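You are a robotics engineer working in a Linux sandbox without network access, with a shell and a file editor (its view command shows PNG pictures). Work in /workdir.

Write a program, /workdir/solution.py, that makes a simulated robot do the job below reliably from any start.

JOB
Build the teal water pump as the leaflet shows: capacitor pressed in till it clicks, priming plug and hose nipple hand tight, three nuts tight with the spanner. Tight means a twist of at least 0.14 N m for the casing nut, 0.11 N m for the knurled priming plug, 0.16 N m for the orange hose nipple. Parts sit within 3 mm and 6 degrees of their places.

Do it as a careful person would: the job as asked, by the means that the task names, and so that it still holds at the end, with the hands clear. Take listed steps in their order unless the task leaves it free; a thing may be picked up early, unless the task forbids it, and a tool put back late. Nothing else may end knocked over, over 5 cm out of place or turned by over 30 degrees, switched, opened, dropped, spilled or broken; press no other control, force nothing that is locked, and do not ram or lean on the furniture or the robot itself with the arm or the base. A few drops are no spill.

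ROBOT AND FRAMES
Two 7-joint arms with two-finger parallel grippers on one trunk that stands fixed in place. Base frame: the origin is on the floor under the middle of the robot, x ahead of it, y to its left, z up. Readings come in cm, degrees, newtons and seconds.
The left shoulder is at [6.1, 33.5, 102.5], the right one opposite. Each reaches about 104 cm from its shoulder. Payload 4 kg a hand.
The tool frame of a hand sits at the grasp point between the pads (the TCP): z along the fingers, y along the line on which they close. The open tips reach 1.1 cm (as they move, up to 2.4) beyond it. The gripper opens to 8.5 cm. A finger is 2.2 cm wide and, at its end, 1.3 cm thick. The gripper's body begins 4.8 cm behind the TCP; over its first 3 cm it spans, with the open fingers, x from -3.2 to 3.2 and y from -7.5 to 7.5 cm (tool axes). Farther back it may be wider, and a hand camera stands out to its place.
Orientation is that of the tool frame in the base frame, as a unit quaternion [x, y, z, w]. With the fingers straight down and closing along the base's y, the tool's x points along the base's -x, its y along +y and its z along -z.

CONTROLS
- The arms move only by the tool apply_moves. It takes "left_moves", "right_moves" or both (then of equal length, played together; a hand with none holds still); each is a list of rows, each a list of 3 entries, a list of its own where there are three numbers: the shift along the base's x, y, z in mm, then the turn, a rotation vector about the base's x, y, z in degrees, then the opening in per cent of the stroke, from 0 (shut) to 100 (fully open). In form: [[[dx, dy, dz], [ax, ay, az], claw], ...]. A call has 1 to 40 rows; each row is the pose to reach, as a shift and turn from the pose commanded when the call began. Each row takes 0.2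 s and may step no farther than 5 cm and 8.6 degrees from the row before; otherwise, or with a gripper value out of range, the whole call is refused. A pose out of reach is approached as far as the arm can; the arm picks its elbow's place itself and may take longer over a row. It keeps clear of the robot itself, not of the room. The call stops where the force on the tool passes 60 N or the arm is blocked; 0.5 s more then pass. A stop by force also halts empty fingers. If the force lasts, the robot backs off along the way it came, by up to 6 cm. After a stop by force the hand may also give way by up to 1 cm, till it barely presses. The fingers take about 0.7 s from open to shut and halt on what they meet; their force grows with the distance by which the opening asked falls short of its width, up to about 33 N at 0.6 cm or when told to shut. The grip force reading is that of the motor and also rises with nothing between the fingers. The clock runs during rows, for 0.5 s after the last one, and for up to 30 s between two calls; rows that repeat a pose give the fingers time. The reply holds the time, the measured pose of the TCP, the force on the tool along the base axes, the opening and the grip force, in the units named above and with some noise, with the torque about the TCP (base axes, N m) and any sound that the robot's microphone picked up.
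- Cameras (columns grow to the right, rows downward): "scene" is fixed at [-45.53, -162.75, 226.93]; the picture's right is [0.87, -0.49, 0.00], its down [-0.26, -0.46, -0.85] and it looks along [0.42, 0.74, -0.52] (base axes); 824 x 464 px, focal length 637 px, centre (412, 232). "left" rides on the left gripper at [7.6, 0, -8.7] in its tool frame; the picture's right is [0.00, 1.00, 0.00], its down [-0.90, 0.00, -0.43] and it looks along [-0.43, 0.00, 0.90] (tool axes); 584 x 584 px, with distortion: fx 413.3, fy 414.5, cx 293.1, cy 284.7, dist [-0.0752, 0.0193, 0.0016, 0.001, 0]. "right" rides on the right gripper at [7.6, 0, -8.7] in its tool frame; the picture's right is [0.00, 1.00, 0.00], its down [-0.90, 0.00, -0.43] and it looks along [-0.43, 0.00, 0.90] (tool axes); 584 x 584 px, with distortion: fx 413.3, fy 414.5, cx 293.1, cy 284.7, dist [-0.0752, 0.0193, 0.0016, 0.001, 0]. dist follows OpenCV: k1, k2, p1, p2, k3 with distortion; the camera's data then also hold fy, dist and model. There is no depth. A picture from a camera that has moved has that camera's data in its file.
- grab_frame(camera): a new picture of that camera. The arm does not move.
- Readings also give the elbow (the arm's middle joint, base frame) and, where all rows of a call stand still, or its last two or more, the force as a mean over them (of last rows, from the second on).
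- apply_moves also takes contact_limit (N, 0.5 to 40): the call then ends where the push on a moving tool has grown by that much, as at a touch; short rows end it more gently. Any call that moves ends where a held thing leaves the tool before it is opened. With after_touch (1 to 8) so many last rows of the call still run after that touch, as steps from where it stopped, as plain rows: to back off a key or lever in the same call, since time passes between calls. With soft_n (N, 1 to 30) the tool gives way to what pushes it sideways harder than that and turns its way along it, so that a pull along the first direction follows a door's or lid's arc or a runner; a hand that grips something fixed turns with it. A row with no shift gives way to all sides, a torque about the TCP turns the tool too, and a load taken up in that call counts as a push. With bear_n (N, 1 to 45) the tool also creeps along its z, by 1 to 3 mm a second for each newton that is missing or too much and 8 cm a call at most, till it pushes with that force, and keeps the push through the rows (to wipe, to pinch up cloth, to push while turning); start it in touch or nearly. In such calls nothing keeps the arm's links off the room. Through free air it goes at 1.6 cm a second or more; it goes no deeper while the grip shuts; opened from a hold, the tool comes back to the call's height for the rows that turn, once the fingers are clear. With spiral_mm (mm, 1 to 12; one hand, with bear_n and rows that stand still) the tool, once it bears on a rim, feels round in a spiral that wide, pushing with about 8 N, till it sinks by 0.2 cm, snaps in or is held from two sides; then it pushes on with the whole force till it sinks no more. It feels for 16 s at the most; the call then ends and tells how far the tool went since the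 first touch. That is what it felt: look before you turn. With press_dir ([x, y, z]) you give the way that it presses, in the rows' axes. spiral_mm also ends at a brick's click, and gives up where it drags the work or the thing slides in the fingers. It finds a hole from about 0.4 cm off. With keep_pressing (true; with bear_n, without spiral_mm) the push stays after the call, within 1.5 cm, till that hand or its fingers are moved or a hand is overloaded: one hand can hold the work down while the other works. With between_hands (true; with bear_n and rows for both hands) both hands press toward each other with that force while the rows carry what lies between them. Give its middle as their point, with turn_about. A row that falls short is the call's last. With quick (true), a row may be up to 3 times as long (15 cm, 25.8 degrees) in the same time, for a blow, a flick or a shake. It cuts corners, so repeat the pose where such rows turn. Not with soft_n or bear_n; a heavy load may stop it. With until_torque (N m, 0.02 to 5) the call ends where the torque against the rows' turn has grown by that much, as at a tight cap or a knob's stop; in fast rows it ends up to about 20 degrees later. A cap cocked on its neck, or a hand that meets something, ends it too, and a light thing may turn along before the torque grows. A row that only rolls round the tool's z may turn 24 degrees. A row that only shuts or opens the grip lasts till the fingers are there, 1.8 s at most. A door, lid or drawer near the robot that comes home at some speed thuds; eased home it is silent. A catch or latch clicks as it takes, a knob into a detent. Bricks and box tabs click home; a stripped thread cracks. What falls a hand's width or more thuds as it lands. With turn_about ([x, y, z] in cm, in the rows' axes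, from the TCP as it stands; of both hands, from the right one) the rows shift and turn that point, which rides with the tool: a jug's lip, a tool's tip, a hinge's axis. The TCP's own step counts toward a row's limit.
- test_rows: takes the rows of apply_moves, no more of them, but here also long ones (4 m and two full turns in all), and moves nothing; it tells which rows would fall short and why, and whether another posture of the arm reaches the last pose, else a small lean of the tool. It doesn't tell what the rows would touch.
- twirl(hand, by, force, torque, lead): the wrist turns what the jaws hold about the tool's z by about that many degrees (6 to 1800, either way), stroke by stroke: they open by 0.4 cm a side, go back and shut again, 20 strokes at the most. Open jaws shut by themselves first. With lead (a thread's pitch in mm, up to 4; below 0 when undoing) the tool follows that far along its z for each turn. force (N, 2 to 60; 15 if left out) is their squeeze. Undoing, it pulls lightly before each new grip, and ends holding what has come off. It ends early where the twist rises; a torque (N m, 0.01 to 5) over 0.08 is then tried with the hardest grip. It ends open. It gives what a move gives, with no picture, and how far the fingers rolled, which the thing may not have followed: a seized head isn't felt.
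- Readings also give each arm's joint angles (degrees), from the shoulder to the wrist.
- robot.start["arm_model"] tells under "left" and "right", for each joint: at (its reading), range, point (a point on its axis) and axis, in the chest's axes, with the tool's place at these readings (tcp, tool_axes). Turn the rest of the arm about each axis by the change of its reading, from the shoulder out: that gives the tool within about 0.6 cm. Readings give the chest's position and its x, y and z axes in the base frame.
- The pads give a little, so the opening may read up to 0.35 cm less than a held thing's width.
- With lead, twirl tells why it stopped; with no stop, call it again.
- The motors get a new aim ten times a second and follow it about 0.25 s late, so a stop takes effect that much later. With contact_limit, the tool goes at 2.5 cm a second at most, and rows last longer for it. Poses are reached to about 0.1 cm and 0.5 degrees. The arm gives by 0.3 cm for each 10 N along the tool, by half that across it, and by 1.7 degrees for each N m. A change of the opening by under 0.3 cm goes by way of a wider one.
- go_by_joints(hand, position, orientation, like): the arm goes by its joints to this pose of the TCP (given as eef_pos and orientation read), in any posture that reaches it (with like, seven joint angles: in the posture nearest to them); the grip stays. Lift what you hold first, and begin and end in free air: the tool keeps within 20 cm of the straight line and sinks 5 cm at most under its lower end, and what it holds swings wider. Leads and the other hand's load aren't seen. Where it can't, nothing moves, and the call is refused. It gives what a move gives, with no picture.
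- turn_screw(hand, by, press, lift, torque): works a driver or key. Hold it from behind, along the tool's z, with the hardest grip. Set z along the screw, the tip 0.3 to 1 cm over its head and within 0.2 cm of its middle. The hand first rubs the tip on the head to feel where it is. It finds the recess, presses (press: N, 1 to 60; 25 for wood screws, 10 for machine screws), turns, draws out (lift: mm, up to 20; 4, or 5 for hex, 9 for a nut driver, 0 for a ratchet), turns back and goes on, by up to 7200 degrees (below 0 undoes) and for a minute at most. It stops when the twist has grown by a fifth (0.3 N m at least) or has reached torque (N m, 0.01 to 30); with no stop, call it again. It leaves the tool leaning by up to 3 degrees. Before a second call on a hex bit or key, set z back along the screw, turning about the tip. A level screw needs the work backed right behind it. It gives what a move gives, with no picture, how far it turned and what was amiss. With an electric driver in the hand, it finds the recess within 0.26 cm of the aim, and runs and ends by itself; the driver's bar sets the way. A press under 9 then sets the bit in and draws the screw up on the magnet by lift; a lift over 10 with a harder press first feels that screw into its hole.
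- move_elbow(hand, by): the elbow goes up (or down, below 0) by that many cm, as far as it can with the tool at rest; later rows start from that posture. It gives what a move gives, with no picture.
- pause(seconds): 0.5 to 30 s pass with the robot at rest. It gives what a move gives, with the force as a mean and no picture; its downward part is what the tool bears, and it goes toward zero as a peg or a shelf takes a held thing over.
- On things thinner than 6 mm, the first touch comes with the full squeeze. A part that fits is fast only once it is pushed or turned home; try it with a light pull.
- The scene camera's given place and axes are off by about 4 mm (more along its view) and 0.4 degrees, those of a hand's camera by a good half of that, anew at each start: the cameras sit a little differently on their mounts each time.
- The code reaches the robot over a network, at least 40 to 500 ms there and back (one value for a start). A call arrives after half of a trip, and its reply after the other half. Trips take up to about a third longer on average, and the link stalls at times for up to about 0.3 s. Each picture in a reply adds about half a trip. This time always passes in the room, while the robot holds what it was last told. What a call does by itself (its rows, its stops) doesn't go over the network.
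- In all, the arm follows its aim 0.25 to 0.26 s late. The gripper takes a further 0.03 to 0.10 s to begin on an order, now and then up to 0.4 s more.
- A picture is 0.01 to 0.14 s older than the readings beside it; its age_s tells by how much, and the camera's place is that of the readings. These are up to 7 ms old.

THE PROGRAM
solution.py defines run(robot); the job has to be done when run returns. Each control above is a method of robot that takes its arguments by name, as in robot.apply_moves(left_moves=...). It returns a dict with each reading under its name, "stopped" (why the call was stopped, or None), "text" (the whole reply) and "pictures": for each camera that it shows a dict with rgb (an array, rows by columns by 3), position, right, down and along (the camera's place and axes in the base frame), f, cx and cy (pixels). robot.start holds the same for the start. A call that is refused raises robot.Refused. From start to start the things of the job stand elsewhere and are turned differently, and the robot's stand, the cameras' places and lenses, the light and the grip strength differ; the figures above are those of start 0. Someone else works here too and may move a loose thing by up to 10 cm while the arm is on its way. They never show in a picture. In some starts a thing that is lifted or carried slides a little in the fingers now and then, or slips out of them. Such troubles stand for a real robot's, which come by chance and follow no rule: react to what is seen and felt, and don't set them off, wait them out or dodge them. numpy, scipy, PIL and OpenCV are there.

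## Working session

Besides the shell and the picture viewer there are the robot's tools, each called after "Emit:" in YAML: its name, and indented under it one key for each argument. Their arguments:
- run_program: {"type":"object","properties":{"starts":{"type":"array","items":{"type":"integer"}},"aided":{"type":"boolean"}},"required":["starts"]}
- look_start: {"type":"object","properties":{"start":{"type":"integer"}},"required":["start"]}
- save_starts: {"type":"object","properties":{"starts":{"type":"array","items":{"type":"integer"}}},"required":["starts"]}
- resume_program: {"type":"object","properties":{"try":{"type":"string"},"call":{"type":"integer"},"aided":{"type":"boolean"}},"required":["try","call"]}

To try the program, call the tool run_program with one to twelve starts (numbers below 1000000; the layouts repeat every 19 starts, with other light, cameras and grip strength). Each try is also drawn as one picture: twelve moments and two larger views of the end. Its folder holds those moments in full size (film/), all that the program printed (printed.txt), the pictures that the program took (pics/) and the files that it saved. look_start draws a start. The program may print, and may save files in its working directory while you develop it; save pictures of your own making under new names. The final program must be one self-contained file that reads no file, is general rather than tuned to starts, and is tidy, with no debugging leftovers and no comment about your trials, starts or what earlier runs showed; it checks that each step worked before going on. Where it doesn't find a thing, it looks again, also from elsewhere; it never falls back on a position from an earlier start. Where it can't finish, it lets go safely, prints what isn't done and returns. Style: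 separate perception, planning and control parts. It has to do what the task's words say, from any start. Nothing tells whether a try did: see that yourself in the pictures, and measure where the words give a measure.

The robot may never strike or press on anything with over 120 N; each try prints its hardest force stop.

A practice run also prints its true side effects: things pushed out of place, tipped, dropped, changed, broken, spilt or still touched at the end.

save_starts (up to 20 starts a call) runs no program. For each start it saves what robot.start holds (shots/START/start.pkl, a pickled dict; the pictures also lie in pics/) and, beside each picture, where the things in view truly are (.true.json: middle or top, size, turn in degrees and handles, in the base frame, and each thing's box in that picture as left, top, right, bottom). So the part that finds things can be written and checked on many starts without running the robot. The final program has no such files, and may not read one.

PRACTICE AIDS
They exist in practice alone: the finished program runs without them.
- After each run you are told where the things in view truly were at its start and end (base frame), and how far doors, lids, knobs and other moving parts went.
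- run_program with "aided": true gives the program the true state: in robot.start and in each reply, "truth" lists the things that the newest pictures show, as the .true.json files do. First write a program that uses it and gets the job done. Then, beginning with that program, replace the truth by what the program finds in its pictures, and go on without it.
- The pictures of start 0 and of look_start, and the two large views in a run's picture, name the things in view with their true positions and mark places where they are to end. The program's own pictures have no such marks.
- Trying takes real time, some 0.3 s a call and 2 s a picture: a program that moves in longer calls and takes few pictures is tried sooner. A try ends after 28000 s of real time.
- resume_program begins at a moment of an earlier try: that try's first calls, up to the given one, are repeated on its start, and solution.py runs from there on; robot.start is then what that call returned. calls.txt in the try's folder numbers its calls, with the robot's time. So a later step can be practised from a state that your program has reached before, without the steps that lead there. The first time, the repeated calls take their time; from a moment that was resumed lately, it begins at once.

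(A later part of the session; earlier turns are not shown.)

```bash
cd /workdir; cat dev/src/30_percept.py
```

```text
# ======================================================================================
# Perception
# ======================================================================================

def edge_field(image):
    """Edges as ridges of height about 1, their direction doubled so that polarity drops out."""
    smooth = cv2.GaussianBlur(image, (0, 0), 0.7)
    gx, gy = (cv2.Sobel(smooth, cv2.CV_32F, *order, scale=1 / 8) for order in ((1, 0), (0, 1)))
    xx, yy, xy = (gx * gx).sum(2), (gy * gy).sum(2), (gx * gy).sum(2)
    peak = cv2.GaussianBlur(cv2.dilate(xx + yy, np.ones((3, 3))), (0, 0), 1.0)
    return np.dstack([xx - yy, 2 * xy]) / (peak + 30.0)[..., None]


def sample(image, pixels):
    grid = np.clip(pixels, -9, 9999).astype(np.float32).reshape(-1, pixels.shape[-2], 2)
    return cv2.remap(image, grid, None, cv2.INTER_LINEAR).reshape(*pixels.shape[:-1], -1)


class View:
    """A picture of the hand camera with the camera's place."""

    def __init__(self, picture, tool, width, mount):
        self.rgb = self.layers = picture["rgb"]
        self.matrix = np.array([[picture["f"], 0, picture["cx"]],
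                                [0, picture.get("fy", picture["f"]), picture["cy"]], [0, 0, 1.0]])
        self.dist = np.array(picture.get("dist", np.zeros(5)), float)
        axes = np.array([picture["right"], picture["down"], picture["along"]]).T
        self.given = frame(picture["position"], Rotation.from_matrix(axes).as_matrix())
        self.tool, self.width = tool, width
        self.correct(mount)
        self.fields = {}
        self.white = self.cast()

    def correct(self, mount):
        self.pose = self.given @ mount
        self.eye = self.pose[:3, 3]
        self.clear = self.clear_of_fingers()

    def clear_of_fingers(self):
        mask = np.ones(self.rgb.shape[:2], np.float32)
        for box in finger_boxes(self.width):
            self.paint(mask, place(self.tool, box_points(box)), 0)
        mask[-42:] = 0
        return mask

    def paint(self, mask, points, value):
        cv2.fillConvexPoly(mask, cv2.convexHull(self.project(points).round().astype(np.int32)), value)

    def masked(self, points, clear):
        """The same view with the patch round some points hidden or uncovered."""
        view = copy.copy(self)
        view.clear, view.fields = self.clear.copy(), {}
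        view.paint(view.clear, points, float(clear))
        return view

    def tinted(self):
        """The same view with edges that go by colour rather than by brightness."""
        view = copy.copy(self)
        r, g, b = cv2.split(cv2.GaussianBlur(self.rgb.astype(np.float32), (0, 0), 0.6) + 12)
        view.layers, view.fields = np.dstack([0.3 * g, 150 * np.log(r / g), 150 * np.log(g / b)]), {}
        return view

    def cast(self):
        """The picture's colour cast, from the grey fingers."""
        fingers = self.rgb[cv2.erode(1 - self.clear, np.ones((15, 15))) > 0][::7].astype(float) + 1
        return np.median(fingers / fingers[:, 1:2], axis=0)

    def project(self, points):
        local = (points - self.eye) @ self.pose[:3, :3]
        depth = np.maximum(local[..., 2], 0.5)
        x, y = np.clip(local[..., 0] / depth, -1.5, 1.5), np.clip(local[..., 1] / depth, -1.5, 1.5)
        k1, k2, p1, p2, k3 = self.dist
        r2 = x * x + y * y
        gain = 1 + r2 * (k1 + r2 * (k2 + r2 * k3))
        u = x * gain + 2 * p1 * x * y + p2 * (r2 + 2 * x * x)
        v = y * gain + p1 * (r2 + 2 * y * y) + 2 * p2 * x * y
        return np.stack([u * self.matrix[0, 0] + self.matrix[0, 2],
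                         v * self.matrix[1, 1] + self.matrix[1, 2]], -1)

    def rays(self, pixels):
        """Directions of pixels in the camera's axes."""
        flat = cv2.undistortPoints(np.reshape(pixels, (-1, 1, 2)).astype(float), self.matrix, self.dist)
        return np.c_[flat[:, 0], np.ones(len(flat))]

    def pixels_per_cm(self, point):
        return self.matrix[0, 0] / np.linalg.norm(point - self.eye)

    def edges(self, blur=0):
        """The edge field, blurred by so many pixels, and the finger mask as a third layer."""
        if blur not in self.fields:
            if blur:
                edges = cv2.GaussianBlur(self.edges()[..., :2], (0, 0), blur) * np.hypot(1, blur * 0.8)
            else:
                edges = edge_field(self.layers.astype(np.float32)) * self.clear[..., None]
            self.fields[blur] = np.dstack([edges, self.clear]).astype(np.float32)
        return self.fields[blur]

    def plan(self, xs, ys, z):
        """The picture as seen on a level plane, with its mask; rows go with x, columns with y."""
        grid = np.stack(np.broadcast_arrays(xs[:, None], ys[None, :], z), -1)
        pixels = self.project(grid)
        return sample(self.rgb, pixels).astype(np.float32), sample(self.clear, pixels)[..., 0]


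def calibrate(views):
    """The camera's true place on its mount, from features that several views share."""
    sift = cv2.SIFT_create(contrastThreshold=0.015, enable_precise_upscale=True)
    features = []
    for view in views:
        grey = cv2.cvtColor(view.rgb, cv2.COLOR_RGB2GRAY)
        mask = cv2.erode(view.clear, np.ones((15, 15))).astype(np.uint8)
        points, descriptors = sift.detectAndCompute(grey, mask)
        features.append((view.rays([p.pt for p in points]), descriptors))
    pairs = []
    for (i, (rays_i, desc_i)), (j, (rays_j, desc_j)) in itertools.combinations(enumerate(features), 2):
        for best, second in cv2.BFMatcher().knnMatch(desc_i, desc_j, k=2):
            if best.distance < 0.75 * second.distance:
                pairs.append((i, j, rays_i[best.queryIdx], rays_j[best.trainIdx]))
    if len(pairs) < 100:
        raise Failed("too few features to calibrate the hand camera")
    first, second, rays_a, rays_b = (np.array(column) for column in zip(*pairs))
    given = np.array([view.given for view in views])

    def mount_of(x):
        return frame(x[:3], Rotation.from_rotvec(x[3:], degrees=True).as_matrix())

    def misses(x):
        poses = given @ mount_of(x)
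        a = np.einsum("nij,nj->ni", poses[first, :3, :3], rays_a)
        b = np.einsum("nij,nj->ni", poses[second, :3, :3], rays_b)
        base = poses[second, :3, 3] - poses[first, :3, 3]
        spread = np.sqrt((np.cross(base, a) ** 2).sum(1) + (np.cross(base, b) ** 2).sum(1))
        return np.r_[views[0].matrix[0, 0] * (np.cross(a, b) * base).sum(1) / spread, x]

    x = np.zeros(6)
    for scale in (3.0, 1.0, 0.4):
        x = least_squares(misses, x, loss="cauchy", f_scale=scale).x
    return mount_of(x)


def agreement(views, outline, poses, blur=0.0):
    """How well the outline lies on the pictures' edges at each pose: about 0 to 1."""
    poses = np.reshape(poses, (-1, 4, 4))
    total, weight = np.zeros(len(poses)), np.zeros(len(poses))
    for view in views:
        points, tangents = outline.seen_from(place(inverse(poses[0]), view.eye))
        axes = poses[:, :3, :3].transpose(0, 2, 1)
        world = points @ axes + poses[:, None, :3, 3]
        pixels = view.project(world)
        along = view.project(world + 0.01 * tangents @ axes) - pixels
        u, v = along[..., 0], along[..., 1]
        level = min(6, int(round(blur * view.pixels_per_cm(poses[0, :3, 3]))))
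        found = sample(view.edges(level), pixels)
        match = (found[..., 0] * (v * v - u * u) - found[..., 1] * 2 * u * v) / (u * u + v * v + 1e-12)
        total += match.mean(1)
        weight += found[..., 2].mean(1)
    return total / np.maximum(weight, 0.6)


def refine(views, outline, pose, spread, pull=0.0, axes=np.eye(3)):
    """Fits an outline near a pose.

    spread: how far it may be off along and about the axes, six numbers.
    pull: how strongly the fit is drawn back to the given pose.
    """
    rng = np.random.default_rng(0)
    spread = np.array(spread, float)
    centre = place(pose, outline.seen_from(UP + 99)[0].mean(0))
    free = spread > 0
    mean, scatter = np.zeros(free.sum()), np.eye(free.sum()) * 0.5
    count = 40 * free.sum()

    def poses_of(steps):
        full = np.zeros((len(steps), 6))
        full[:, free] = steps * spread[free]
        rotations = Rotation.from_rotvec(full[:, 3:] @ axes.T, degrees=True).as_matrix()
        poses = np.tile(np.eye(4), (len(steps), 1, 1))
        poses[:, :3, :3] = rotations @ pose[:3, :3]
        poses[:, :3, 3] = centre + rotations @ (pose[:3, 3] - centre) + full[:, :3] @ axes.T
        return poses

    for blur in (0.3, 0.2, 0.12, 0.06, 0.04, 0.0, 0.0, 0.0, 0.0, 0.0):
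        steps = mean + rng.standard_normal((count, len(mean))) @ scatter.T
        steps[0] = mean
        scores = agreement(views, outline, poses_of(steps), blur * min(0.6, spread[:3].max()))
        scores -= pull * (steps ** 2).sum(1)
        elite = steps[np.argsort(-scores)[:count // 8]]
        mean = elite.mean(0)
        scatter = np.linalg.cholesky(0.85 * np.atleast_2d(np.cov(elite.T)) + 0.15 * scatter @ scatter.T)
    best = poses_of(mean[None])[0]
    return best, float(agreement(views, outline, best)[0])


def best_yaw(views, outline, pose, period, blur=0.1):
    options = [turned(pose, a, pose[:3, 3], pose[:3, 2]) for a in np.arange(-period / 2, period / 2, 1.0)]
    return options[int(np.argmax(agreement(views, Outline(outline.points, outline.tangents), options, blur)))]


def colour_share(views, part, pose):
    """The share of the part's faces that show its colour; glare counts as half."""
    if not part.spots:
        return 1.0
    points = place(pose, np.vstack([ring(r, z).points for r, z in part.spots]))
    shares = []
    for view in views:
        pixels = view.project(points)
        seen = sample(view.clear, pixels)[:, 0] > 0.9
        if seen.sum() < 5:
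            continue
        r, g, b = ((sample(view.rgb, pixels)[seen] + 1.0) / view.white).T
        level = np.median(view.rgb[:340:8, ::8])
        neutral = (r < 1.35 * b) & (g < 1.35 * r)
        tests = {"grey": neutral, "white": neutral & (g > 1.2 * level),
                 "black": (r < 1.5 * b) & (g < 1.4 * r) & (g < 1.1 * level),
                 "red": r > 1.3 * g, "teal": g > 1.3 * r, "brass": (g > 1.25 * b) & (r / g < 1.12 + 0.12 * g / b)}
        shares.append(np.maximum(tests[part.colour], 0.5 * (g > 235)).mean())
    return float(np.mean(shares)) if shares else 0.0


def circle_peaks(views, part, foot, area, count):
    """Places in an area (x from, x to, y from, y to) where the part's circles show."""
    step = 0.1 if part.radius < 2.5 else 0.15
    pad = max(r for r, _ in part.circles) + 0.5
    xs, ys = (np.arange(low - pad, high + pad, step) for low, high in (area[:2], area[2:]))
    total, weight = np.zeros((2, len(xs), len(ys)), np.float32)
    for view in views:
        plans = {}
        for radius, z in part.circles:
            key = round(z / 0.3)
            if key not in plans:
                image, clear = view.plan(xs, ys, foot + z)
                clear = cv2.erode(clear, np.ones((5, 5)))
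                plans[key] = edge_field(image) * clear[..., None], clear
            edges, clear = plans[key]
            half = int(radius / step) + 4
            row, column = np.mgrid[-half:half + 1, -half:half + 1] * step
            band = np.exp(-0.5 * ((np.hypot(row, column) - radius) / (0.7 * step)) ** 2)
            band /= band.sum()
            angle = 2 * np.arctan2(row, column)
            total += cv2.filter2D(edges[..., 0], -1, band * np.cos(angle))
            total += cv2.filter2D(edges[..., 1], -1, band * np.sin(angle))
            weight += cv2.filter2D(clear, -1, band)
    score = total / (weight + 0.5 * len(part.circles))
    inside = (((xs >= area[0]) & (xs <= area[1]))[:, None] & (ys >= area[2]) & (ys <= area[3]))
    peaks = np.argwhere((score == maximum_filter(score, 7)) & inside)
    peaks = peaks[np.argsort(-score[tuple(peaks.T)])[:count]]
    return [np.array([xs[i], ys[j], foot]) for i, j in peaks]


def showing(views, point, count):
    """The views that show a point best."""
    seen = [view for view in views if sample(view.clear, view.project(point[None]))[0, 0] > 0.5]
    return sorted(seen, key=lambda view: -unit(view.eye - point)[2] * view.pixels_per_cm(point))[:count]


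def detect(views, part, foot, area, taken=(), count=6, rise=0.0):
    """Upright poses of a part in an area with their scores, the best first.

    taken: (pose, radius) of places that belong to other things.
    rise: how far the height of its foot is in doubt.
    """
    found = []
    spots = [spot for spot in circle_peaks(views, part, foot, area, 8 * count)
             if all(gap(frame(spot), pose) > radius for pose, radius in taken)
             and colour_share(views, part, frame(spot)) > 0.3]
    for spot in spots[:count]:
        near = showing(views, spot + UP * part.circles[0][1], 4)
        if not near:
            continue
        pose = frame(spot)
        if part.period:
            pose = best_yaw(near, part.outline, pose, part.period)
        spin = min(10.0, 12.0 / part.radius) if part.period else 0.0
        pose, score = refine(near, part.outline, pose, (0.2, 0.2, rise, 0, 0, spin))
        if all(gap(pose, other) > part.radius for other, _ in found):
            found.append((pose, score * min(1.0, 0.4 + colour_share(near, part, pose))))
    return sorted(found, key=lambda item: -item[1])


def around(pose, reach):
    return pose[0, 3] - reach, pose[0, 3] + reach, pose[1, 3] - reach, pose[1, 3] + reach


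def in_hand(view, part, held):
    """The pose of a held part in the tool's frame, and its score; it may have slid between the pads."""
    expected, axes = view.tool @ held, view.tool[:3, :3]
    if part is ROTOR:
        view = view.masked(place(expected, ring(0.9, part.height).points), clear=True)
    spread = (0.15, 0.15, 0.12, 1, 1.5, 4.0 if part.period else 0.0)
    outline = part.outline + part.skirt
    pose, score = refine([view], outline, expected, spread, 0.01, axes)
    pads = place(view.tool, [0, 0, tip_reach(view.width) - 0.8])
    slides = np.array(list(itertools.product(np.arange(-0.3, 0.31, 0.1), np.arange(-0.6, 3.01, 0.1))))
    pitches = np.arange(-16, 17, 2.0)
    options = np.repeat([[turned(expected, pitch, pads, axes[:, 1]) for pitch in pitches]], len(slides), 0)
    options[..., :3, 3] += (slides @ np.array([axes[:, 0], -UP]))[:, None]
    options, doubts = options.reshape(-1, 4, 4), np.tile(0.006 * np.abs(pitches), len(slides))
    for index in np.argsort(doubts - agreement([view], outline, options, 0.05))[:3]:
        slid, better = refine([view], outline, options[index], spread, 0.01, axes)
        if better - doubts[index] > score + 0.1:
            pose, score = slid, better - doubts[index] - 0.1
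    return inverse(view.tool) @ pose, score


def without(view, bodies):
    """The view without what some things cover."""
    for points in bodies:
        view = view.masked(points, False)
    return view


def past(view, part, held):
    """The view without what a held part covers."""
    return view if part is GASKET else without(view, [place(view.tool @ held, part.body)])


def with_flat_found(view, pose):
    """The impeller's pose turned so that its model's flat lies where its bore is filled in."""
    patch = np.array([[x, y, 1.45] for x in (-0.2, 0, 0.2) for y in (-0.54, -0.6)])
    options = [turned(pose, a, pose[:3, 3]) for a in range(0, 360, 60)]
    light = [sample(view.rgb, view.project(place(option, patch)))[:, :2].mean() for option in options]
    edge = agreement([view], path([(-0.4, -0.48, 1.42), (0.4, -0.48, 1.42)], 0.08), options, 0.03)
    return options[int(np.argmax(light / np.max(light) + edge))]


def shaft_flat(views, rotor):
    """The direction of the flat on the shaft's end."""
    fits = [refine(views, SHAFT_END, turned(rotor, a, rotor[:3, 3]), (0.15, 0.15, 0, 0, 0, 25))
            for a in range(0, 360, 40)]
    return yaw_of(max(fits, key=lambda fit: fit[1])[0])


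def sight_ring(view, spanner, stud):
    """The spanner's pose, the end of the stud that shows through its ring, and the turn of the nut."""
    spanner = refine([view], SPANNER_RING, spanner, (0.15, 0.15, 0.1, 0, 0, 0), 0.01)[0]
    end, score = refine([view], STUD_END, frame(stud), (0.3, 0.3, 0, 0, 0, 0))
    if score > 0.45:
        stud = end[:3, 3]
    yaws = np.arange(0, 60, 2.0)
    nuts = [upright(stud - UP * (STUD_TOP - NUT_FOOT), yaw) for yaw in yaws]
    wave = np.mean(agreement([view], hexagon(1.3, 0.3), nuts, 0.02) * np.exp(6j * np.radians(yaws)))
    if score > 0.45 or abs(wave) > 0.03:
        return spanner, stud, float(np.angle(wave, deg=True) / 6)
    return None


# ------------------------------------------------------------------ things that have gone astray

MAP_STEP = 0.15
MAP_XS, MAP_YS = np.arange(46.0, 91.0, MAP_STEP), np.arange(-10.0, 62.0, MAP_STEP)
MAP_LEVEL = 1.2             # over the bench
LEANING = 25.0              # a part that leans more than this has fallen over


def fallen(part, pose):
    return part.solid is not None and lean_of(pose) > (90.0 if part is SHIELD else LEANING)


def is_mat(image):
    return np.hypot((image[..., 0] / image[..., 1] - 0.9) / 0.06, (image[..., 2] / image[..., 1] - 0.98) / 0.1) < 1


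def is_wood(image):
    return np.hypot(image[..., 0] / image[..., 1] - 1.28, image[..., 2] / image[..., 1] - 0.7) < 0.13


def bench_map(view, bench):
    """The bench as a view shows it, with the colour cast and the exposure taken out, and its mask."""
    image, clear = view.plan(MAP_XS, MAP_YS, bench + MAP_LEVEL)
    image = (cv2.GaussianBlur(image, (0, 0), 0.7) + 4) / view.white
    return (image / np.median(image[is_mat(image) & (clear > 0.9)])).astype(np.float32), clear > 0.9


def novelties(maps, earlier, part, bench, trail):
    """Points where something of a part's size has turned up on the bench, the plainest near its trail first."""
    def likelihood(item):
        return item[0] / (1 + (np.linalg.norm(trail - item[1][:2], axis=1).min(initial=40.0) / 10) ** 2)

    found, near = [], np.ones((3, 3))
    size = min(part.radius, 2.5) / MAP_STEP
    for (now, clear), (was, _) in zip(maps, earlier):
        change = np.maximum(now - cv2.dilate(was, near), cv2.erode(was, near) - now).max(2)
        plain = is_mat(now) | is_wood(now) | (part.colour != "teal") & (now[..., 1] > 1.3 * now[..., 0])
        density = cv2.GaussianBlur(np.clip(4 * change - 0.3, 0, 1) * (clear & ~plain), (0, 0), 0.7 * size)
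        peaks = np.argwhere((density == maximum_filter(density, int(3 * size))) & (density > 0.1))
        found += [(density[i, j], np.array([MAP_XS[i], MAP_YS[j], bench])) for i, j in peaks]
    return [point for _, point in sorted(found, key=likelihood, reverse=True)]


def tumbled(views, part, point):
    """The likeliest poses of a part that has fallen over near a point; the first view is from above."""
    def polish(pose):
        return refine(views, part.solid, pose, (0.15, 0.15, 0.15, 0.7 * angle, 0.7 * angle, 0), 0.002, pose[:3, :3])

    middle, reach = point + UP * max(part.solid.cylinders)[0], 1.2 + 0.25 * max(part.height, part.radius)
    steps = np.arange(-reach, reach, min(0.3, part.radius / 5))
    middles = middle + np.array(list(itertools.product(steps, steps, [0.0])))
    angle = np.clip(60 / part.height, 4, 15)
    found = []
    for yaw, lean in [(0, 180), *itertools.product(np.arange(0, 360, angle), (65, 90, 115))]:
        rotation = turn(UP, yaw) @ turn([1, 0, 0], lean)
        poses = np.tile(frame(rotation=rotation), (len(middles), 1, 1))
        poses[:, :3, 3] = middles - rotation[:, 2] * part.height / 2
        scores = agreement(views[:1], part.solid, poses, min(0.12, part.radius / 12))
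        found.append((scores.max(), poses[scores.argmax()]))
    sight = (views[0].eye - middle) / (views[0].eye - middle)[2]
    nudges = np.arange(-0.6, 0.61, 0.12)
    likely = [pose for _, pose in found[:1] + sorted(found[1:], key=lambda item: -item[0])[:10]]
    flat = [pose for _, pose in sorted(found, key=lambda item: -item[0]) if abs(pose[2, 2]) < 0.1][:3]
    fits = [refine(views, part.solid, pose, (0.3, 0.3, 0, 0, 0, angle)) for pose in flat]
    for pose in likely:
        centre = place(pose, UP * part.height / 2)
        for _ in range(2):
            options = [shifted(turned(pose, dip, centre, pose[:3, 0]), sight * rise)
                       for dip in np.arange(-12, 13, 3) for rise in np.arange(-2.6, 3.2, 0.2)]
            options = [p for p in options if place(p, part.solid.edges.points)[:, 2].min() > point[2] - 0.4] or [pose]
            pose = options[agreement(views, part.solid, options, 0.07).argmax()]
            options = [pose @ frame(shift) for shift in itertools.product(nudges, nudges, nudges[3:-3:2])]
            pose = options[agreement(views, part.solid, options, 0.05).argmax()]
            centre = place(pose, UP * part.height / 2)
        fits.append(polish(pose))
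    return fits + [polish(pose) for pose, _ in sorted(fits, key=lambda fit: -fit[1])[:3]]


def red_marks(views, pose):
    """How well the capacitor's red leads and letters show where a pose has them."""
    total = 0.0
    for view, (marks, toll) in itertools.product(views, ((CAPACITOR_LEADS, 0.04), (CAPACITOR_LETTERS, 0.0))):
        points = Solid(marks, CAPACITOR.solid.cylinders).seen_from(place(inverse(pose), view.eye))[0]
        if len(points):
            r, g, b = (sample(view.rgb, view.project(place(pose, points))) / view.white).T
            total += np.sum(((r > 1.25 * g) & (b > 0.85 * g)) - toll)
    return total


def propped(views, part, pose):
    """The fit of a wide, flat part that may rest with one side on something; the first view is from above."""
    centre = place(pose, UP * part.circles[0][1])
    sight = (views[0].eye - centre) / (views[0].eye - centre)[2]
    circles = sum((ring(*circle) for circle in part.circles), Outline())
    options = [shifted(turned(pose, lean, centre, polar(1, toward)), sight * rise)
               for lean in range(6, 37, 6) for toward in range(0, 360, 15) for rise in np.arange(-1.2, 2.5, 0.3)]
    pose = options[agreement(views, circles, options, 0.1).argmax()]
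    pose = refine(views, circles, pose, (0.3, 0.3, 0.4, 5, 5, 0), 0.0, pose[:3, :3])[0]
    return refine(views, part.outline, best_yaw(views, part.outline, pose, part.period), (0.15, 0.15, 0.2, 3, 3, 3))


def standing(views, part, point, taken):
    """The likeliest poses of a part that stands near a point, straight or a little tipped."""
    area = around(frame(point), 1.5 + part.extent)
    found = [fit for rise in (0, 1, 2) for fit in detect(views, part, point[2] + rise, area, taken, 2, 0.6)]
    fits = []
    for pose, _ in sorted(found, key=lambda fit: -fit[1])[:2]:
        straight, tipped = (refine(views, part.outline, pose, (0.3, 0.3, 0.4, lean, lean, 4 * bool(part.period)), 0.002)
                            for lean in (0, 10))
        if part in (SHIELD, UNDERSIDE, CASING):
            tipped = max(tipped, propped(views, part, pose), key=lambda fit: fit[1])
        fits.append(tipped if tipped[1] > straight[1] + 0.04 * (part.radius < 3) else straight)
    return fits


def study(views, part, point, taken):
    """The pose of a part that has come to rest near a point, whichever way up, and its score."""
    def merit(fit):
        edges = sum(len(part.solid.seen_from(place(inverse(fit[0]), view.eye))[0]) for view in views)
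        return agreement(views, part.solid, fit[0])[0] * edges ** 0.25 * (0.3 + colour_share(views, part, fit[0]))

    if part is PLUG:
        views = [view.tinted() for view in views]
    fits, tumbles = standing(views, part, point, taken), part.solid and part is not SHIELD
    if part is SHIELD:
        fits += [(part.upended(pose), score) for pose, score in standing(views, UNDERSIDE, point, taken)]
    if tumbles:
        fits = [(pose, score) for pose, score in fits if pose[2, 3] > point[2] - 0.3]
        fits += [(pose, score) for pose, score in tumbled(views, part, point)
                 if lean_of(pose) > LEANING
                 and all(gap(pose @ frame(UP * part.height / 2), other) > radius for other, radius in taken)]
    if not fits:
        return None, 0.0
    pose, score = max(fits, key=merit if tumbles else lambda fit: fit[1])
    score *= min(1.0, 0.5 + colour_share(views, part, pose))
    if part is CAPACITOR:
        pose = max(pose, part.upended(pose), key=lambda option: red_marks(views, option))
    elif part.solid and part.solid.reversible and lean_of(pose) > 90:
        pose = part.upended(pose)
    if np.radians(lean_of(pose)) * part.extent < 0.13:
        pose = upright(pose[:3, 3], yaw_of(pose))
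    return pose, score
```

```bash
cd /workdir; cat dev/src/40_plan.py
```

```text
# ======================================================================================
# Planning
# ======================================================================================

CAMERA_AT = np.array([7.6, 0.0, -8.7])
CAMERA_LOOK = unit([-0.43, 0.0, 0.903])
LEVEL_TILT = 25.5           # at this lean of the hand its camera looks straight down
HAND_BODY = ((-3.8, 3.8), (-3.8, 3.8), (-14.0, -4.8))
HAND_CAMERA = ((5.0, 10.0), (-2.2, 2.2), (-11.5, -7.5))
HAND_WRIST = ((-5.0, 5.0), (-5.0, 5.0), (-35.0, -16.0))
WRIST_BACK = 30.95
WRIST_REACH = 72.3
WRIST_BEND = 15.0           # with a straighter wrist the elbow's way can't be foreseen
TEST_PANEL = box_points(((81.0, 95.0), (-13.0, 0.8), (0.0, 12.0)), 8)        # fixed on the bench
ELBOW_ROOM = 8.0            # how far outboard of the shoulder the elbow may go
WRIST_LIMIT = ((37.0, 51.0), (45.0, 56.3))      # x, and the y beyond which the forearm meets door frame or wall


def view_pose(target, distance, yaw=0.0, tilt=LEVEL_TILT):
    """The hand's pose from which its camera looks at a point."""
    axes = hand_axes(yaw, tilt)
    return frame(target - axes @ (distance * CAMERA_LOOK + CAMERA_AT), axes)


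def pinch(point, width, yaw, tilt, depth):
    """The hand's pose with a point between the pads, so far behind the tips."""
    axes = hand_axes(yaw, tilt)
    return frame(point - axes[:, 2] * (tip_reach(width) - depth), axes)


def hand_points(pose, opening):
    return place(pose, np.vstack([box_points(box, 4) for box in (*finger_boxes(opening), HAND_BODY, HAND_CAMERA)]))


@dataclass
class Grip:
    """Where the fingers take a part: its width there, and the height of the tips' lowest corner."""
    width: float
    low: float
    tilt: float = 0.0
    depth: float = 0.4      # how far behind the tips the pads cross the part's axis
    spare: float = 1.6      # how much wider the fingers open to reach round it
    offset: tuple = (0, 0)  # of the fingers from the part's axis: toward the camera, and to the left
    yaw: float = 0.0        # of the hand on the part
    period: float = 0.0     # the turn after which the same grip fits again; 0 for any

    def pose(self, foot, yaw, tilt=None):
        tilt = self.tilt if tilt is None else tilt
        height = self.low + self.depth * np.cos(np.radians(tilt)) + 1.1 * np.sin(np.radians(abs(tilt)))
        return pinch(foot + turn(UP, yaw) @ [*self.offset, height], self.width, yaw, tilt, self.depth)

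    def yaws(self, pose):
        if not self.period:
            return np.arange(-90.0, 91.0, 5.0)
        return wrap(yaw_of(pose) + self.yaw + np.arange(0, 360, self.period))


@dataclass
class Seat:
    """Where a part goes, in the housing's frame."""
    part: Part
    grip: Grip
    foot: np.ndarray        # where its foot ends
    entry: float            # the height of its foot where it begins to go on
    period: float = 0.0     # the turn after which it fits again; 0 for any
    look: Part = None       # how the pump looks from then on, if that changes
    reach: float = 0.0      # if not 0, the height down to which its foot is carried
    slack: float = 0.3      # how far short of that it may stop
    proud: float = 0.4      # how much too high it may look in its place
    twist: float = 0.0      # for a screwed fitting, the torque to give it


CUP_GRIP = Grip(3.68, 3.9, 28, 0.95, 1.8)
SPANNER_GRIP = Grip(1.35, -0.3, spare=1.05, offset=(-7.6, 0), yaw=180, period=360)

CAPACITOR_SEAT = Seat(CAPACITOR, Grip(3.0, 3.1, 25, 1.1), CUP * [1, 1, 0] + UP * 4.3, CUP[2], proud=1.4)
ROTOR_SEAT = Seat(ROTOR, Grip(1.2, 9.4, 28, 1.6, 2.0), UP * 3.0, 9.8)
BEARING_SEAT = Seat(BEARING, Grip(3.2, 0.15), UP * 11.2, SHAFT_TOP)
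SHIELD_SEAT = Seat(SHIELD, Grip(4.15, 2.13), UP * 10.8, SHAFT_TOP, 120, SHIELDED)
GASKET_SEAT = Seat(GASKET, Grip(1.0, -0.45, spare=0.7, offset=(0, -4.0), yaw=-90, period=360),
                   UP * 12.4, 13.9, look=GASKETED, reach=14.15)
SEAL_SEAT = Seat(SEAL, Grip(2.4, 0.3), UP * 13.4, SHAFT_TOP)
IMPELLER_SEAT = Seat(IMPELLER, Grip(5.85, 0.08, spare=1.35, yaw=-6.5, period=60), UP * 14.8, SHAFT_TOP, 360)
CASING_SEAT = Seat(CASING, Grip(3.5, 4.55, 22, 0.55), UP * 12.58, STUD_TOP + 0.15, 360, CLOSED)
PLUG_SEAT = Seat(PLUG, Grip(2.2, 1.05), PLUG_PORT + UP * 11.8, 17.55,
                 reach=17.3, slack=0.6, proud=0.6, twist=0.17)
NIPPLE_SEAT = Seat(NIPPLE, Grip(3.3, 1.2), NIPPLE_PORT + UP * 11.78, 18.75,
                   reach=18.45, slack=0.6, proud=0.7, twist=0.225)

NUT_FOOT = 13.58
NUT_SEATS = {angle: Seat(NUT, Grip(1.3, 0.1, spare=1.0, period=60), polar(STUD_CIRCLE, angle, NUT_FOOT),
                         STUD_TOP, 180, reach=14.33, slack=0.42) for angle in STUD_ANGLES}
STACK_SEATS = (CAPACITOR_SEAT, ROTOR_SEAT, BEARING_SEAT, SHIELD_SEAT, GASKET_SEAT, SEAL_SEAT, IMPELLER_SEAT)
SEATS = (*STACK_SEATS, CASING_SEAT, *NUT_SEATS.values(), PLUG_SEAT, NIPPLE_SEAT)
NUT_OFFSET = 0.6            # the pads stand this far outward of a nut that they turn, to clear the casing
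NUT_STROKE = 60.0
NUT_RUN = 2160.0            # the turn from the start of the thread to just over the casing
NUT_ROUNDS = (15.0, 30.0, 45.0, 75.0, 900.0)    # how far beyond that the nuts are brought, one after the other
NUT_FIRM = 0.075
NUT_SHUT, NUT_LOOSE = 0.9, 1.9
NUT_TWIST = 0.26
SPANNER_PLAY = 12.0         # how far the spanner turns on a nut that is already tight
SPANNER_ROOM = {0.0: (-80, 112), 120.0: (-112, 112), -120.0: (-112, 80)}   # from a stud's outward line
FITTING_LEAD = 0.17
FIRST_TURN = 130.0          # that starts a fitting's thread
LIFT_SPARE = 1.5            # how much wider than a fallen part the fingers open

STACKING_PLACE = upright((73.5, 30.3, 0), 0.0)
SCREWING_PLACE = upright((69.7, 36.5, 0), -66.0)
PARKING_PLACE = np.array([52.0, 30.0, 28.0])
PUMP_ROOM = (ring(9.5, STUD_TOP) + ring(5.0, STUD_TOP, CUP)).points      # to be kept free at a working place
TOW_PIVOT = np.array([1.7, 0.0, 0.0])
TOW_TURN = 36.0


def clearance(pose, opening, obstacles):
    """How far the hand stays from things given as points with all below them solid."""
    near = obstacles[np.linalg.norm((obstacles - pose[:3, 3])[:, :2], axis=1) < 14]
    apart = hand_points(pose, opening)[:, None] - near
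    return float(np.maximum(np.linalg.norm(apart[..., :2], axis=2), apart[..., 2]).min(initial=9.0))


def choose_grasp(kinematics, grip, pose, obstacles, goal=None, period=0.0, shun=(), ground=None):
    """The hand's yaw and lean for taking a part, so that it can also be brought to a goal.

    shun: grasps that have failed.
    ground: what stands round a part that is not on its holder.
    """
    foot, opening, options = pose[:3, 3], grip.width + grip.spare, []
    heading = kinematics.heading(foot) if period else max(0.0, kinematics.heading(foot))
    for lean in (0, 6, 12, 20):
        tilt, yaws = grip.tilt + lean, grip.yaws(pose)
        levels = [grip.pose(foot, yaw, tilt) for yaw in yaws]
        hands = np.array([hand_points(tipping(pose) @ level, opening) for level in levels])
        overlaps = ground.overlap(hands) if ground else np.zeros(len(yaws))
        for yaw, level, hand, overlap in zip(yaws, levels, hands, overlaps - overlaps.min()):
            grasp = tipping(pose) @ level
            poses = [raised(grasp, 4)]
            cost = 2000 * (lean + overlap) + wrap(yaw - heading * bool(tilt)) ** 2
            cost += 2e4 * (hand_points(level, opening)[:, 2].min() - hand[:, 2].min())
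            if goal is not None and period:
                carried = upright(goal[:3, 3], yaw_of(pose) + wrap(yaw_of(goal) - yaw_of(pose), period))
                poses.append(raised(carried @ inverse(pose) @ grasp, 3))
                cost += yaw_of(poses[1]) ** 2
            if all(kinematics.reaches(p) and abs(yaw_of(p)) < 125 for p in poses):
                cost += 1e5 * max(0.0, 0.6 - clearance(grasp, opening, obstacles))
                cost += 5e4 * sum(abs(wrap(yaw - yaw_of(other), 180)) < 25 for other in shun)
                options.append((cost, yaw, tilt))
        for cost, yaw, tilt in sorted(options)[:6]:
            grasp = tipping(pose) @ grip.pose(foot, yaw, tilt)
            if (cost < 2000 * (lean + 6) or lean == 20) and kinematics.can_descend(grasp, foot[2] + 22):
                return yaw, tilt
    raise Failed("it lies out of the arm's reach")


class Ground:
    """How high things stand on the bench: the holders, the known things, and the walls."""

    def __init__(self, maps, earlier, bodies, bench):
        def shows(test, pictures):
            return np.any([test(image) & clear for image, clear in pictures], 0)

        holders = ~shows(is_mat, maps) & (~shows(is_mat, earlier) | shows(is_wood, maps))
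        heights = 1.5 * cv2.medianBlur(holders.astype(np.uint8), 5)
        heights[MAP_XS > 88.0] = heights[:, MAP_YS > 60.0] = 99.0
        self.bench, self.tops = bench, bench + heights
        for points in (*bodies, TEST_PANEL + UP * bench):
            self.add(points)

    def add(self, points):
        hull = cv2.convexHull(self.cells(points)[:, ::-1].astype(np.int32))
        patch = cv2.fillConvexPoly(np.zeros_like(self.tops), hull, points[:, 2].max())
        self.tops = np.maximum(self.tops, cv2.dilate(patch, np.ones((7, 7))))

    @staticmethod
    def cells(points):
        cells = np.round((points[..., :2] - [MAP_XS[0], MAP_YS[0]]) / MAP_STEP).astype(int)
        return np.clip(cells, 0, [len(MAP_XS) - 1, len(MAP_YS) - 1])

    def overlap(self, points):
        """How deep points reach into things, summed."""
        cells = self.cells(points)
        return np.clip(self.tops[cells[..., 0], cells[..., 1]] + 0.1 - points[..., 2], 0, 2).sum(-1)


@dataclass
class Lift:
    """A way to take a fallen part, and the lean of the hand that sets it down again."""
    grasp: np.ndarray
    width: float
    tilt: float
    cost: float

    def points(self, pose):
        return np.vstack([hand_points(pose, self.width + LIFT_SPARE), place(pose, box_points(HAND_WRIST, 5))])


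def waist(part, pose):
    """The middle of a part's thickest piece, and its width."""
    radius, low, high = max(part.solid.cylinders)
    return place(pose, UP * (low + high) / 2), 2 * radius


def lifts(part, pose):
    """Ways to turn a fallen part: upright if the hand can lean that far, else only onto its side."""
    (point, width), axis = waist(part, pose), pose[:3, 2]
    tipping_angle = np.degrees(np.arctan2(part.solid.cylinders[0][0], part.height / 2))
    settles = tipping_angle - 8 if tipping_angle > 45 else 0.0      # from this lean it drops onto its foot
    ends = ((0, settles, 0), (90, 0, 40), (-90, 0, 40))
    period = 180 if part.solid.reversible else 360
    yaws = np.arange(-150, 151, 30) if axis[2] < -0.9 else bearing_of(axis) + np.array([0, 180])
    rolls = (0, -12, 12, -22, 22) if abs(axis[2]) < 0.45 else (0,)
    for yaw, tilt, depth in itertools.product(yaws, (-35, -28, -14, 0, 14, 28, 45, 62), (1.0, 0.6, 0.25)):
        lean = np.degrees(np.arctan2(axis @ polar(1, yaw), axis[2]))
        for (end, slack, cost), turns, roll in itertools.product(ends, (-period, 0, period), rolls):
            needed = tilt + lean + turns - end
            setting = np.clip(np.clip(needed, -28, 62), needed - slack, needed + slack)
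            if -35 <= setting <= 78 and not (end and part is IMPELLER):
                cost += max(0, setting - 62) + 0.1 * (abs(tilt) + abs(needed - setting)) + 0.6 * abs(roll) - 4 * depth
                yield Lift(turned(pinch(point, width, yaw, tilt, depth), roll, point, axis), width, setting, cost)
    if abs(axis[2]) < 0.45 and 2 < part.height < 6.5:
        for side, tilt, depth in itertools.product((90, -90), (-20, 0, 20, 40), (0.8, 0.3)):
            grasp = pinch(place(pose, UP * part.height / 2), part.height, bearing_of(axis) + side, tilt, depth)
            yield Lift(grasp, part.height, tilt, 50 + 0.1 * abs(tilt) - 4 * depth)


def shield_lifts(pose):
    """Ways to stand the upturned shield on its edge, one finger in its recess and one on its rim."""
    for yaw, askew, side, tilt in itertools.product(STUD_ANGLES, (0, -10, 10), (1, -1), (-14, -20)):
        grip = Grip(3.45, 1.25, tilt, 0.6, offset=(0, 2.97 * side))
        grasp = SHIELD.upended(pose) @ grip.pose(np.zeros(3), yaw + askew)
        yield Lift(grasp, grip.width, tilt + 93, 0.2 * abs(askew) - 0.3 * tilt)


def level_lifts(part, pose):
    """Ways to carry an upright part elsewhere."""
    grip = next(seat.grip for seat in SEATS if seat.part is part)
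    for yaw, lean in itertools.product(grip.yaws(pose), (0, 12)):
        grasp = tipping(pose) @ grip.pose(pose[:3, 3], yaw, grip.tilt + lean)
        yield Lift(grasp, grip.width, grip.tilt + lean, lean + 0.03 * abs(yaw))


def choose_lift(kinematics, part, pose, ground, shun, clear):
    """The best way to take a part that has gone astray; shun: grasps that have failed."""
    def cost(lift):
        again = sum(np.linalg.norm(turn_between(lift.grasp, grasp)) < 13 for grasp in shun)
        return lift.cost + 1000 * again + 8 * ground.overlap(lift.points(lift.grasp))

    def off_the_bench(lift):
        lowest = min(hand_points(lift.grasp, lift.width + spare)[:, 2].min() for spare in (0, LIFT_SPARE))
        return lowest > ground.bench + 0.05

    options = level_lifts(part, pose)
    if fallen(part, pose):
        options = filter(off_the_bench, shield_lifts(pose) if part is SHIELD else lifts(part, pose))
    for lift in sorted(options, key=cost):
        if kinematics.can_descend(lift.grasp, clear):
            return lift
    raise Failed("it lies out of the arm's reach")


def choose_drag(kinematics, part, pose, ground, clear):
    """The pose of the shut fingers on top of a part that can't be taken, and a shift that draws it into the open."""
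    body = place(pose, part.solid.edges.points if part.solid else part.body)
    middle = waist(part, pose)[0] if part.solid else pose[:3, 3]
    foot, top = np.r_[middle[:2], body[:, 2].min()], np.ptp(body[:, 2])
    room = np.vstack([ring(part.radius + margin, 0.2).points for margin in (1.0, 2.5, 4.0)]) + foot
    lengths = (4.0, 8.0) if foot[2] < ground.bench + 0.6 else (4.0,)
    options = []
    for yaw, tilt in itertools.product(range(-120, 121, 30), (15, 35, 60)):
        hand = Grip(0.0, top, tilt, 0.0, offset=(0.8 * np.cos(np.radians(tilt)), 0)).pose(foot, yaw)
        swept = np.vstack([hand_points(hand, 0.0), place(hand, box_points(HAND_WRIST, 5)), body + 0.3 * UP])
        for length, direction in itertools.product(lengths, range(0, 360, 20)):
            shift = polar(length, direction)
            plumb = pinch(foot + shift + 6 * UP, 0.0, 0.0, 0.0, 0.0)
            cost = sum(ground.overlap(swept + share * shift) for share in (0, 0.15, 0.4, 0.7, 1))
            cost += 0.5 * ground.overlap(room + shift) + 12 * gap(plumb, kinematics.within_reach(plumb))
            if kinematics.reaches(shifted(hand, shift)) and foot[0] + shift[0] > 52:
                options.append((cost + 0.2 * tilt + 0.03 * abs(yaw) + length, hand, shift))
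    for _, hand, shift in sorted(options, key=lambda option: option[0])[:300]:
        if kinematics.can_descend(hand, clear):
            return hand, shift
    raise Failed("it lies out of the arm's reach")


def choose_spot(kinematics, part, pose, lift, ground, clear):
    """The hand's pose that sets a lifted part down on the bare mat, with room to take it up again."""
    spots = np.array(list(itertools.product(np.arange(51, 80, 1.5), np.arange(4, 56, 1.5), [ground.bench])))
    options = []
    for yaw in range(-140, 141, 20):
        hand = frame(rotation=hand_axes(yaw, lift.tilt))
        rest = hand @ inverse(lift.grasp) @ pose
        (point, width), edges = waist(part, rest), place(rest, part.solid.edges.points)
        origin = np.r_[point[:2], edges[:, 2].min()]
        hand, point, edges = shifted(hand, -origin), point - origin, edges - origin
        lying = 75 < lean_of(rest) < 105
        if lying and part is SHIELD:
            point, lying = polar(-part.radius, yaw, part.height), False
        again = pinch(point, width, bearing_of(rest[:3, 2]) * lying, -28 * lying, 0.3)
        if abs(yaw_of(again)) > 150:
            continue
        points = np.vstack([lift.points(hand), lift.points(again), edges, ring(part.radius + 0.8, 0.2, point).points,
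                            ring(part.radius / 2, 0.2, point).points])
        for spot, overlap in zip(spots, ground.overlap(points + spots[:, None])):
            if kinematics.reaches(shifted(again, spot + 5 * UP)):
                cost = 8 * overlap + 0.03 * abs(yaw) + 0.1 * gap(frame(spot), pose)
                options.append((cost, shifted(hand, spot)))
    for _, hand in sorted(options, key=lambda option: option[0])[:300]:
        if kinematics.can_descend(hand, clear):
            return hand
    raise Failed("there is no room to set it down")


def standoff(pose, distance):
    """A pose short of another from which the camera sees past the held part."""
    yaw = yaw_of(pose)
    back = shifted(pose, polar(-distance, yaw, 1.5))
    return turned(back, -15 if lean_of(pose) > 168 else 0, back[:3, 3], polar(1, yaw + 90))


def arc(pose, centre, start, end, rows, opening):
    """Waypoints that turn the hand about an upright axis."""
    return [(turned(pose, start + (end - start) * (k + 1) / rows, centre), opening) for k in range(rows)]


def nut_hand(centre, outward):
    """The hand's pose at the start of a stroke on a nut, with its tips just over the casing's ear."""
    grip = Grip(1.3, NUT_FOOT + 0.13, offset=(NUT_OFFSET if abs(wrap(outward)) < 90 else -NUT_OFFSET, 0))
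    return grip.pose(centre, wrap(outward, 180) + NUT_STROKE / 2)


def nut_stroke(start, centre, begin=0.0, end=NUT_STROKE, rows=3):
    """Waypoints that turn a nut, with a light push onto its thread."""
    return arc(raised(start, -0.04), centre, -begin, -end, rows, NUT_SHUT)


def nut_regrip(start, centre):
    """Waypoints that open the fingers, turn them back and shut them on the next pair of flats."""
    back = arc(start, centre, -NUT_STROKE, 0, 3, NUT_LOOSE)
    return [(nut_stroke(start, centre)[-1][0], NUT_LOOSE), *back, back[-1], (start, NUT_SHUT)]


def tow_path(start, goal):
    """Poses of the pump while it is drawn by its cup like a trailer: swivel, roll, swivel."""
    goal = upright([*goal[:2, 3], start[2, 3]], yaw_of(goal))
    first, last = place(start, TOW_PIVOT), place(goal, TOW_PIVOT)
    heading = yaw_of(start) + wrap(bearing_of(first - last) - yaw_of(start), 180)
    corners = [start, goal]
    if abs(place(inverse(start), last)[1]) > 1.6:
        corners[1:1] = [upright(pivot - turn(UP, heading) @ TOW_PIVOT, heading) for pivot in (first, last)]
    poses = []
    for a, b in zip(corners, corners[1:]):
        count = 1 + int(np.linalg.norm(place(b, CUP) - place(a, CUP)) / 0.5)
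        poses += [between(a, b, (k + 1) / count) for k in range(count)]
    return list(itertools.takewhile(lambda p: abs(wrap(yaw_of(p) - yaw_of(start))) <= TOW_TURN, poses))[:37]


def stands_at(pump, goal):
    """Whether the pump stands near enough to a working place."""
    x, y = (pump - goal)[:2, 3]
    return -0.8 < x < 0.65 and abs(y) < 2.2 and abs(wrap(yaw_of(pump) - yaw_of(goal))) < 5.5


def workable(kinematics, pump):
    """Whether the fingers and the spanner can get at all three nuts."""
    hands = [nut_hand(place(pump, polar(STUD_CIRCLE, angle)), yaw_of(pump) + angle) for angle in STUD_ANGLES]
    return (gap(pump, SCREWING_PLACE) < 4.0 and abs(wrap(yaw_of(pump) - yaw_of(SCREWING_PLACE))) < 16
            and all(kinematics.reaches(raised(hand, 2.0)) for hand in hands)
            and all(spanner_sweep(kinematics, pump, angle) for angle in STUD_ANGLES))


def wiggle(start, centre, radius):
    """Waypoints that circle outward and back while they rock about an upright axis."""
    rocked = [turned(start, 3.0 * np.sin(k * np.pi / 2.5), centre) for k in range(1, 31)]
    return [(shifted(pose, polar(radius * np.sin(k * np.pi / 30), 45 * k)), 0.0) for k, pose in enumerate(rocked, 1)]


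def rocking(start, centre, rise, angle):
    """Waypoints that rise while they rock about an upright axis."""
    shares = np.linspace(0, 1, 25 if angle else 11)[1:]
    return [(raised(turned(start, angle * np.sin(8 * np.pi * share), centre), rise * share), 0.0) for share in shares]


def spanner_sweep(kinematics, pump, angle):
    """The directions of the handle, first and last, between which a nut can be turned, or None."""
    outward = yaw_of(pump) + angle
    centre = place(pump, polar(STUD_CIRCLE, angle, STUD_TOP + 1.0))
    low, high = SPANNER_ROOM[angle]
    runs = [[]]
    for handle in outward + np.arange(high, low - 1, -2.0):
        pose = SPANNER_GRIP.pose(centre, handle + 180)
        if kinematics.reaches(pose) and abs(yaw_of(pose)) < 106:
            runs[-1].append(handle)
        elif runs[-1]:
            runs.append([])
    handles = max(runs, key=len)
    if len(handles) < 31:
        return None
    sweeps = [(handles[k], handles[min(k + 35, len(handles) - 1)]) for k in range(max(1, len(handles) - 35))]
    first, last = min(sweeps, key=lambda sweep: abs(wrap(np.mean(sweep) + 180)))
    return max(first, last + 67), last


def between(start, end, share):
    rotation = Rotation.from_rotvec(turn_between(start, end) * share, degrees=True).as_matrix()
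    return frame(start[:3, 3] + share * (end[:3, 3] - start[:3, 3]), rotation @ start[:3, :3])


class Kinematics:
    """The arm's chain of joints, to choose postures with the elbow up and inboard."""

    def __init__(self, model, chest):
        self.rest, self.range = np.array(model["at"]), np.array(model["range"])
        self.points, self.axes = np.array(model["point"]) + chest, unit(model["axis"])
        self.tool = frame(np.array(model["tcp"]) + chest, np.array(model["tool_axes"]).T)
        self.shoulder = self.points[1]

    def forward(self, angles):
        rotations = Rotation.from_rotvec(self.axes * (angles - self.rest)[:, None], degrees=True).as_matrix()
        link, points, axes = np.eye(4), [], []
        for point, axis, rotation in zip(self.points, self.axes, rotations):
            points.append(place(link, point))
            axes.append(link[:3, :3] @ axis)
            link = link @ frame(point - rotation @ point, rotation)
        return link @ self.tool, np.array(points), np.array(axes)

    def correction(self, angles, pose, joints):
        """The least change of some joints that brings the tool to a pose, and the miss before it."""
        tool, points, axes = self.forward(angles)
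        miss = np.r_[pose[:3, 3] - tool[:3, 3], 30 * np.radians(turn_between(tool, pose))]
        jacobian = np.c_[np.cross(axes, tool[:3, 3] - points), 30 * axes].T * joints
        step = np.degrees(jacobian.T @ np.linalg.solve(jacobian @ jacobian.T + 2 * np.eye(6), miss))
        return step * min(1, 20 / (np.abs(step).max() + 1e-9)), np.abs(miss).max()

    def solve(self, pose, swivel):
        angles = np.array([0, 45, swivel, 60, 0, 60, np.clip(-yaw_of(pose), -165, 165)], float)
        for _ in range(80):
            step, miss = self.correction(angles, pose, np.arange(7) != 2)
            if miss < 0.05:
                flipped = np.r_[angles[:4], wrap(angles[4] + 180), -angles[5], wrap(angles[6] + 180)]
                return flipped if min(abs(angles[4]), abs(angles[6])) > 100 else angles
            angles = np.clip(angles + step, self.range[:, 0] + 2, self.range[:, 1] - 2)
        return None

    def track(self, angles, poses):
        """How far the elbow gets outboard of the shoulder on the way through some poses, and the wrist's least bend."""
        here, points, _ = self.forward(angles)
        widest, bend = points[3, 1], abs(angles[5])
        for pose in poses:
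            count = 1 + int(np.linalg.norm(turn_between(here, pose)) / 5 + np.linalg.norm((pose - here)[:3, 3]) / 2)
            for k in range(count):
                angles = angles + self.correction(angles, between(here, pose, (k + 1) / count), 1)[0]
                bend = min(bend, abs(angles[5]))
            here = pose
            widest = max(widest, self.forward(angles)[1][3, 1])
        return widest - self.shoulder[1], bend

    def posture(self, pose, ahead=()):
        """Joint angles for a pose that keep the elbow inboard and the wrist bent, also through the poses ahead."""
        options = []
        for swivel in range(10, 90, 10):
            angles = self.solve(pose, swivel)
            swing, bend = (np.inf, 0.0) if angles is None else self.track(angles, ahead)
            if swing < 3.0 and bend > WRIST_BEND:
                return angles
            if swing < ELBOW_ROOM - 1.5:
                options.append((max(swing, 0.0) + max(WRIST_BEND - bend, 0.0), swivel, angles))
        return min(options)[2] if options else None

    def halfway(self, start, end):
        """A pose and its joint angles midway between two postures, and how far the tool would sag there."""
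        middle = (start + end) / 2
        first, tool, last = (self.forward(angles)[0] for angles in (start, middle, end))
        pose = self.within_reach(frame((first + last)[:3, 3] / 2, tool[:3, :3]))
        return pose, middle, min(first[2, 3], last[2, 3]) - tool[2, 3]

    def can_descend(self, pose, clear):
        """Whether the hand gets down to a pose from the clear height, with the wrist bent."""
        above = raised(pose, 4)
        angles = self.posture(self.aloft(above, clear), [above, pose]) if self.reaches(above) else None
        return angles is not None and abs(angles[5]) > WRIST_BEND and abs(angles[6]) < 165

    def aloft(self, pose, clear):
        return self.within_reach(raised(pose, max(0.0, clear - pose[2, 3])))

    def reaches(self, pose):
        wrist = place(pose, [0, 0, -WRIST_BACK])
        return np.linalg.norm(wrist - self.shoulder) < WRIST_REACH and wrist[1] < np.interp(wrist[0], *WRIST_LIMIT)

    def heading(self, point):
        return bearing_of(point - self.shoulder)

    def within_reach(self, pose):
        """The pose, drawn off the wall and toward the shoulder on its level as far as needed."""
        for _ in range(200):
            wrist = place(pose, [0, 0, -WRIST_BACK])
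            pose = shifted(pose, [0, min(0.0, np.interp(wrist[0], *WRIST_LIMIT) - 0.01 - wrist[1]), 0])
            if self.reaches(pose):
                break
            pose = shifted(pose, polar(-0.2, self.heading(wrist)))
        return pose
```

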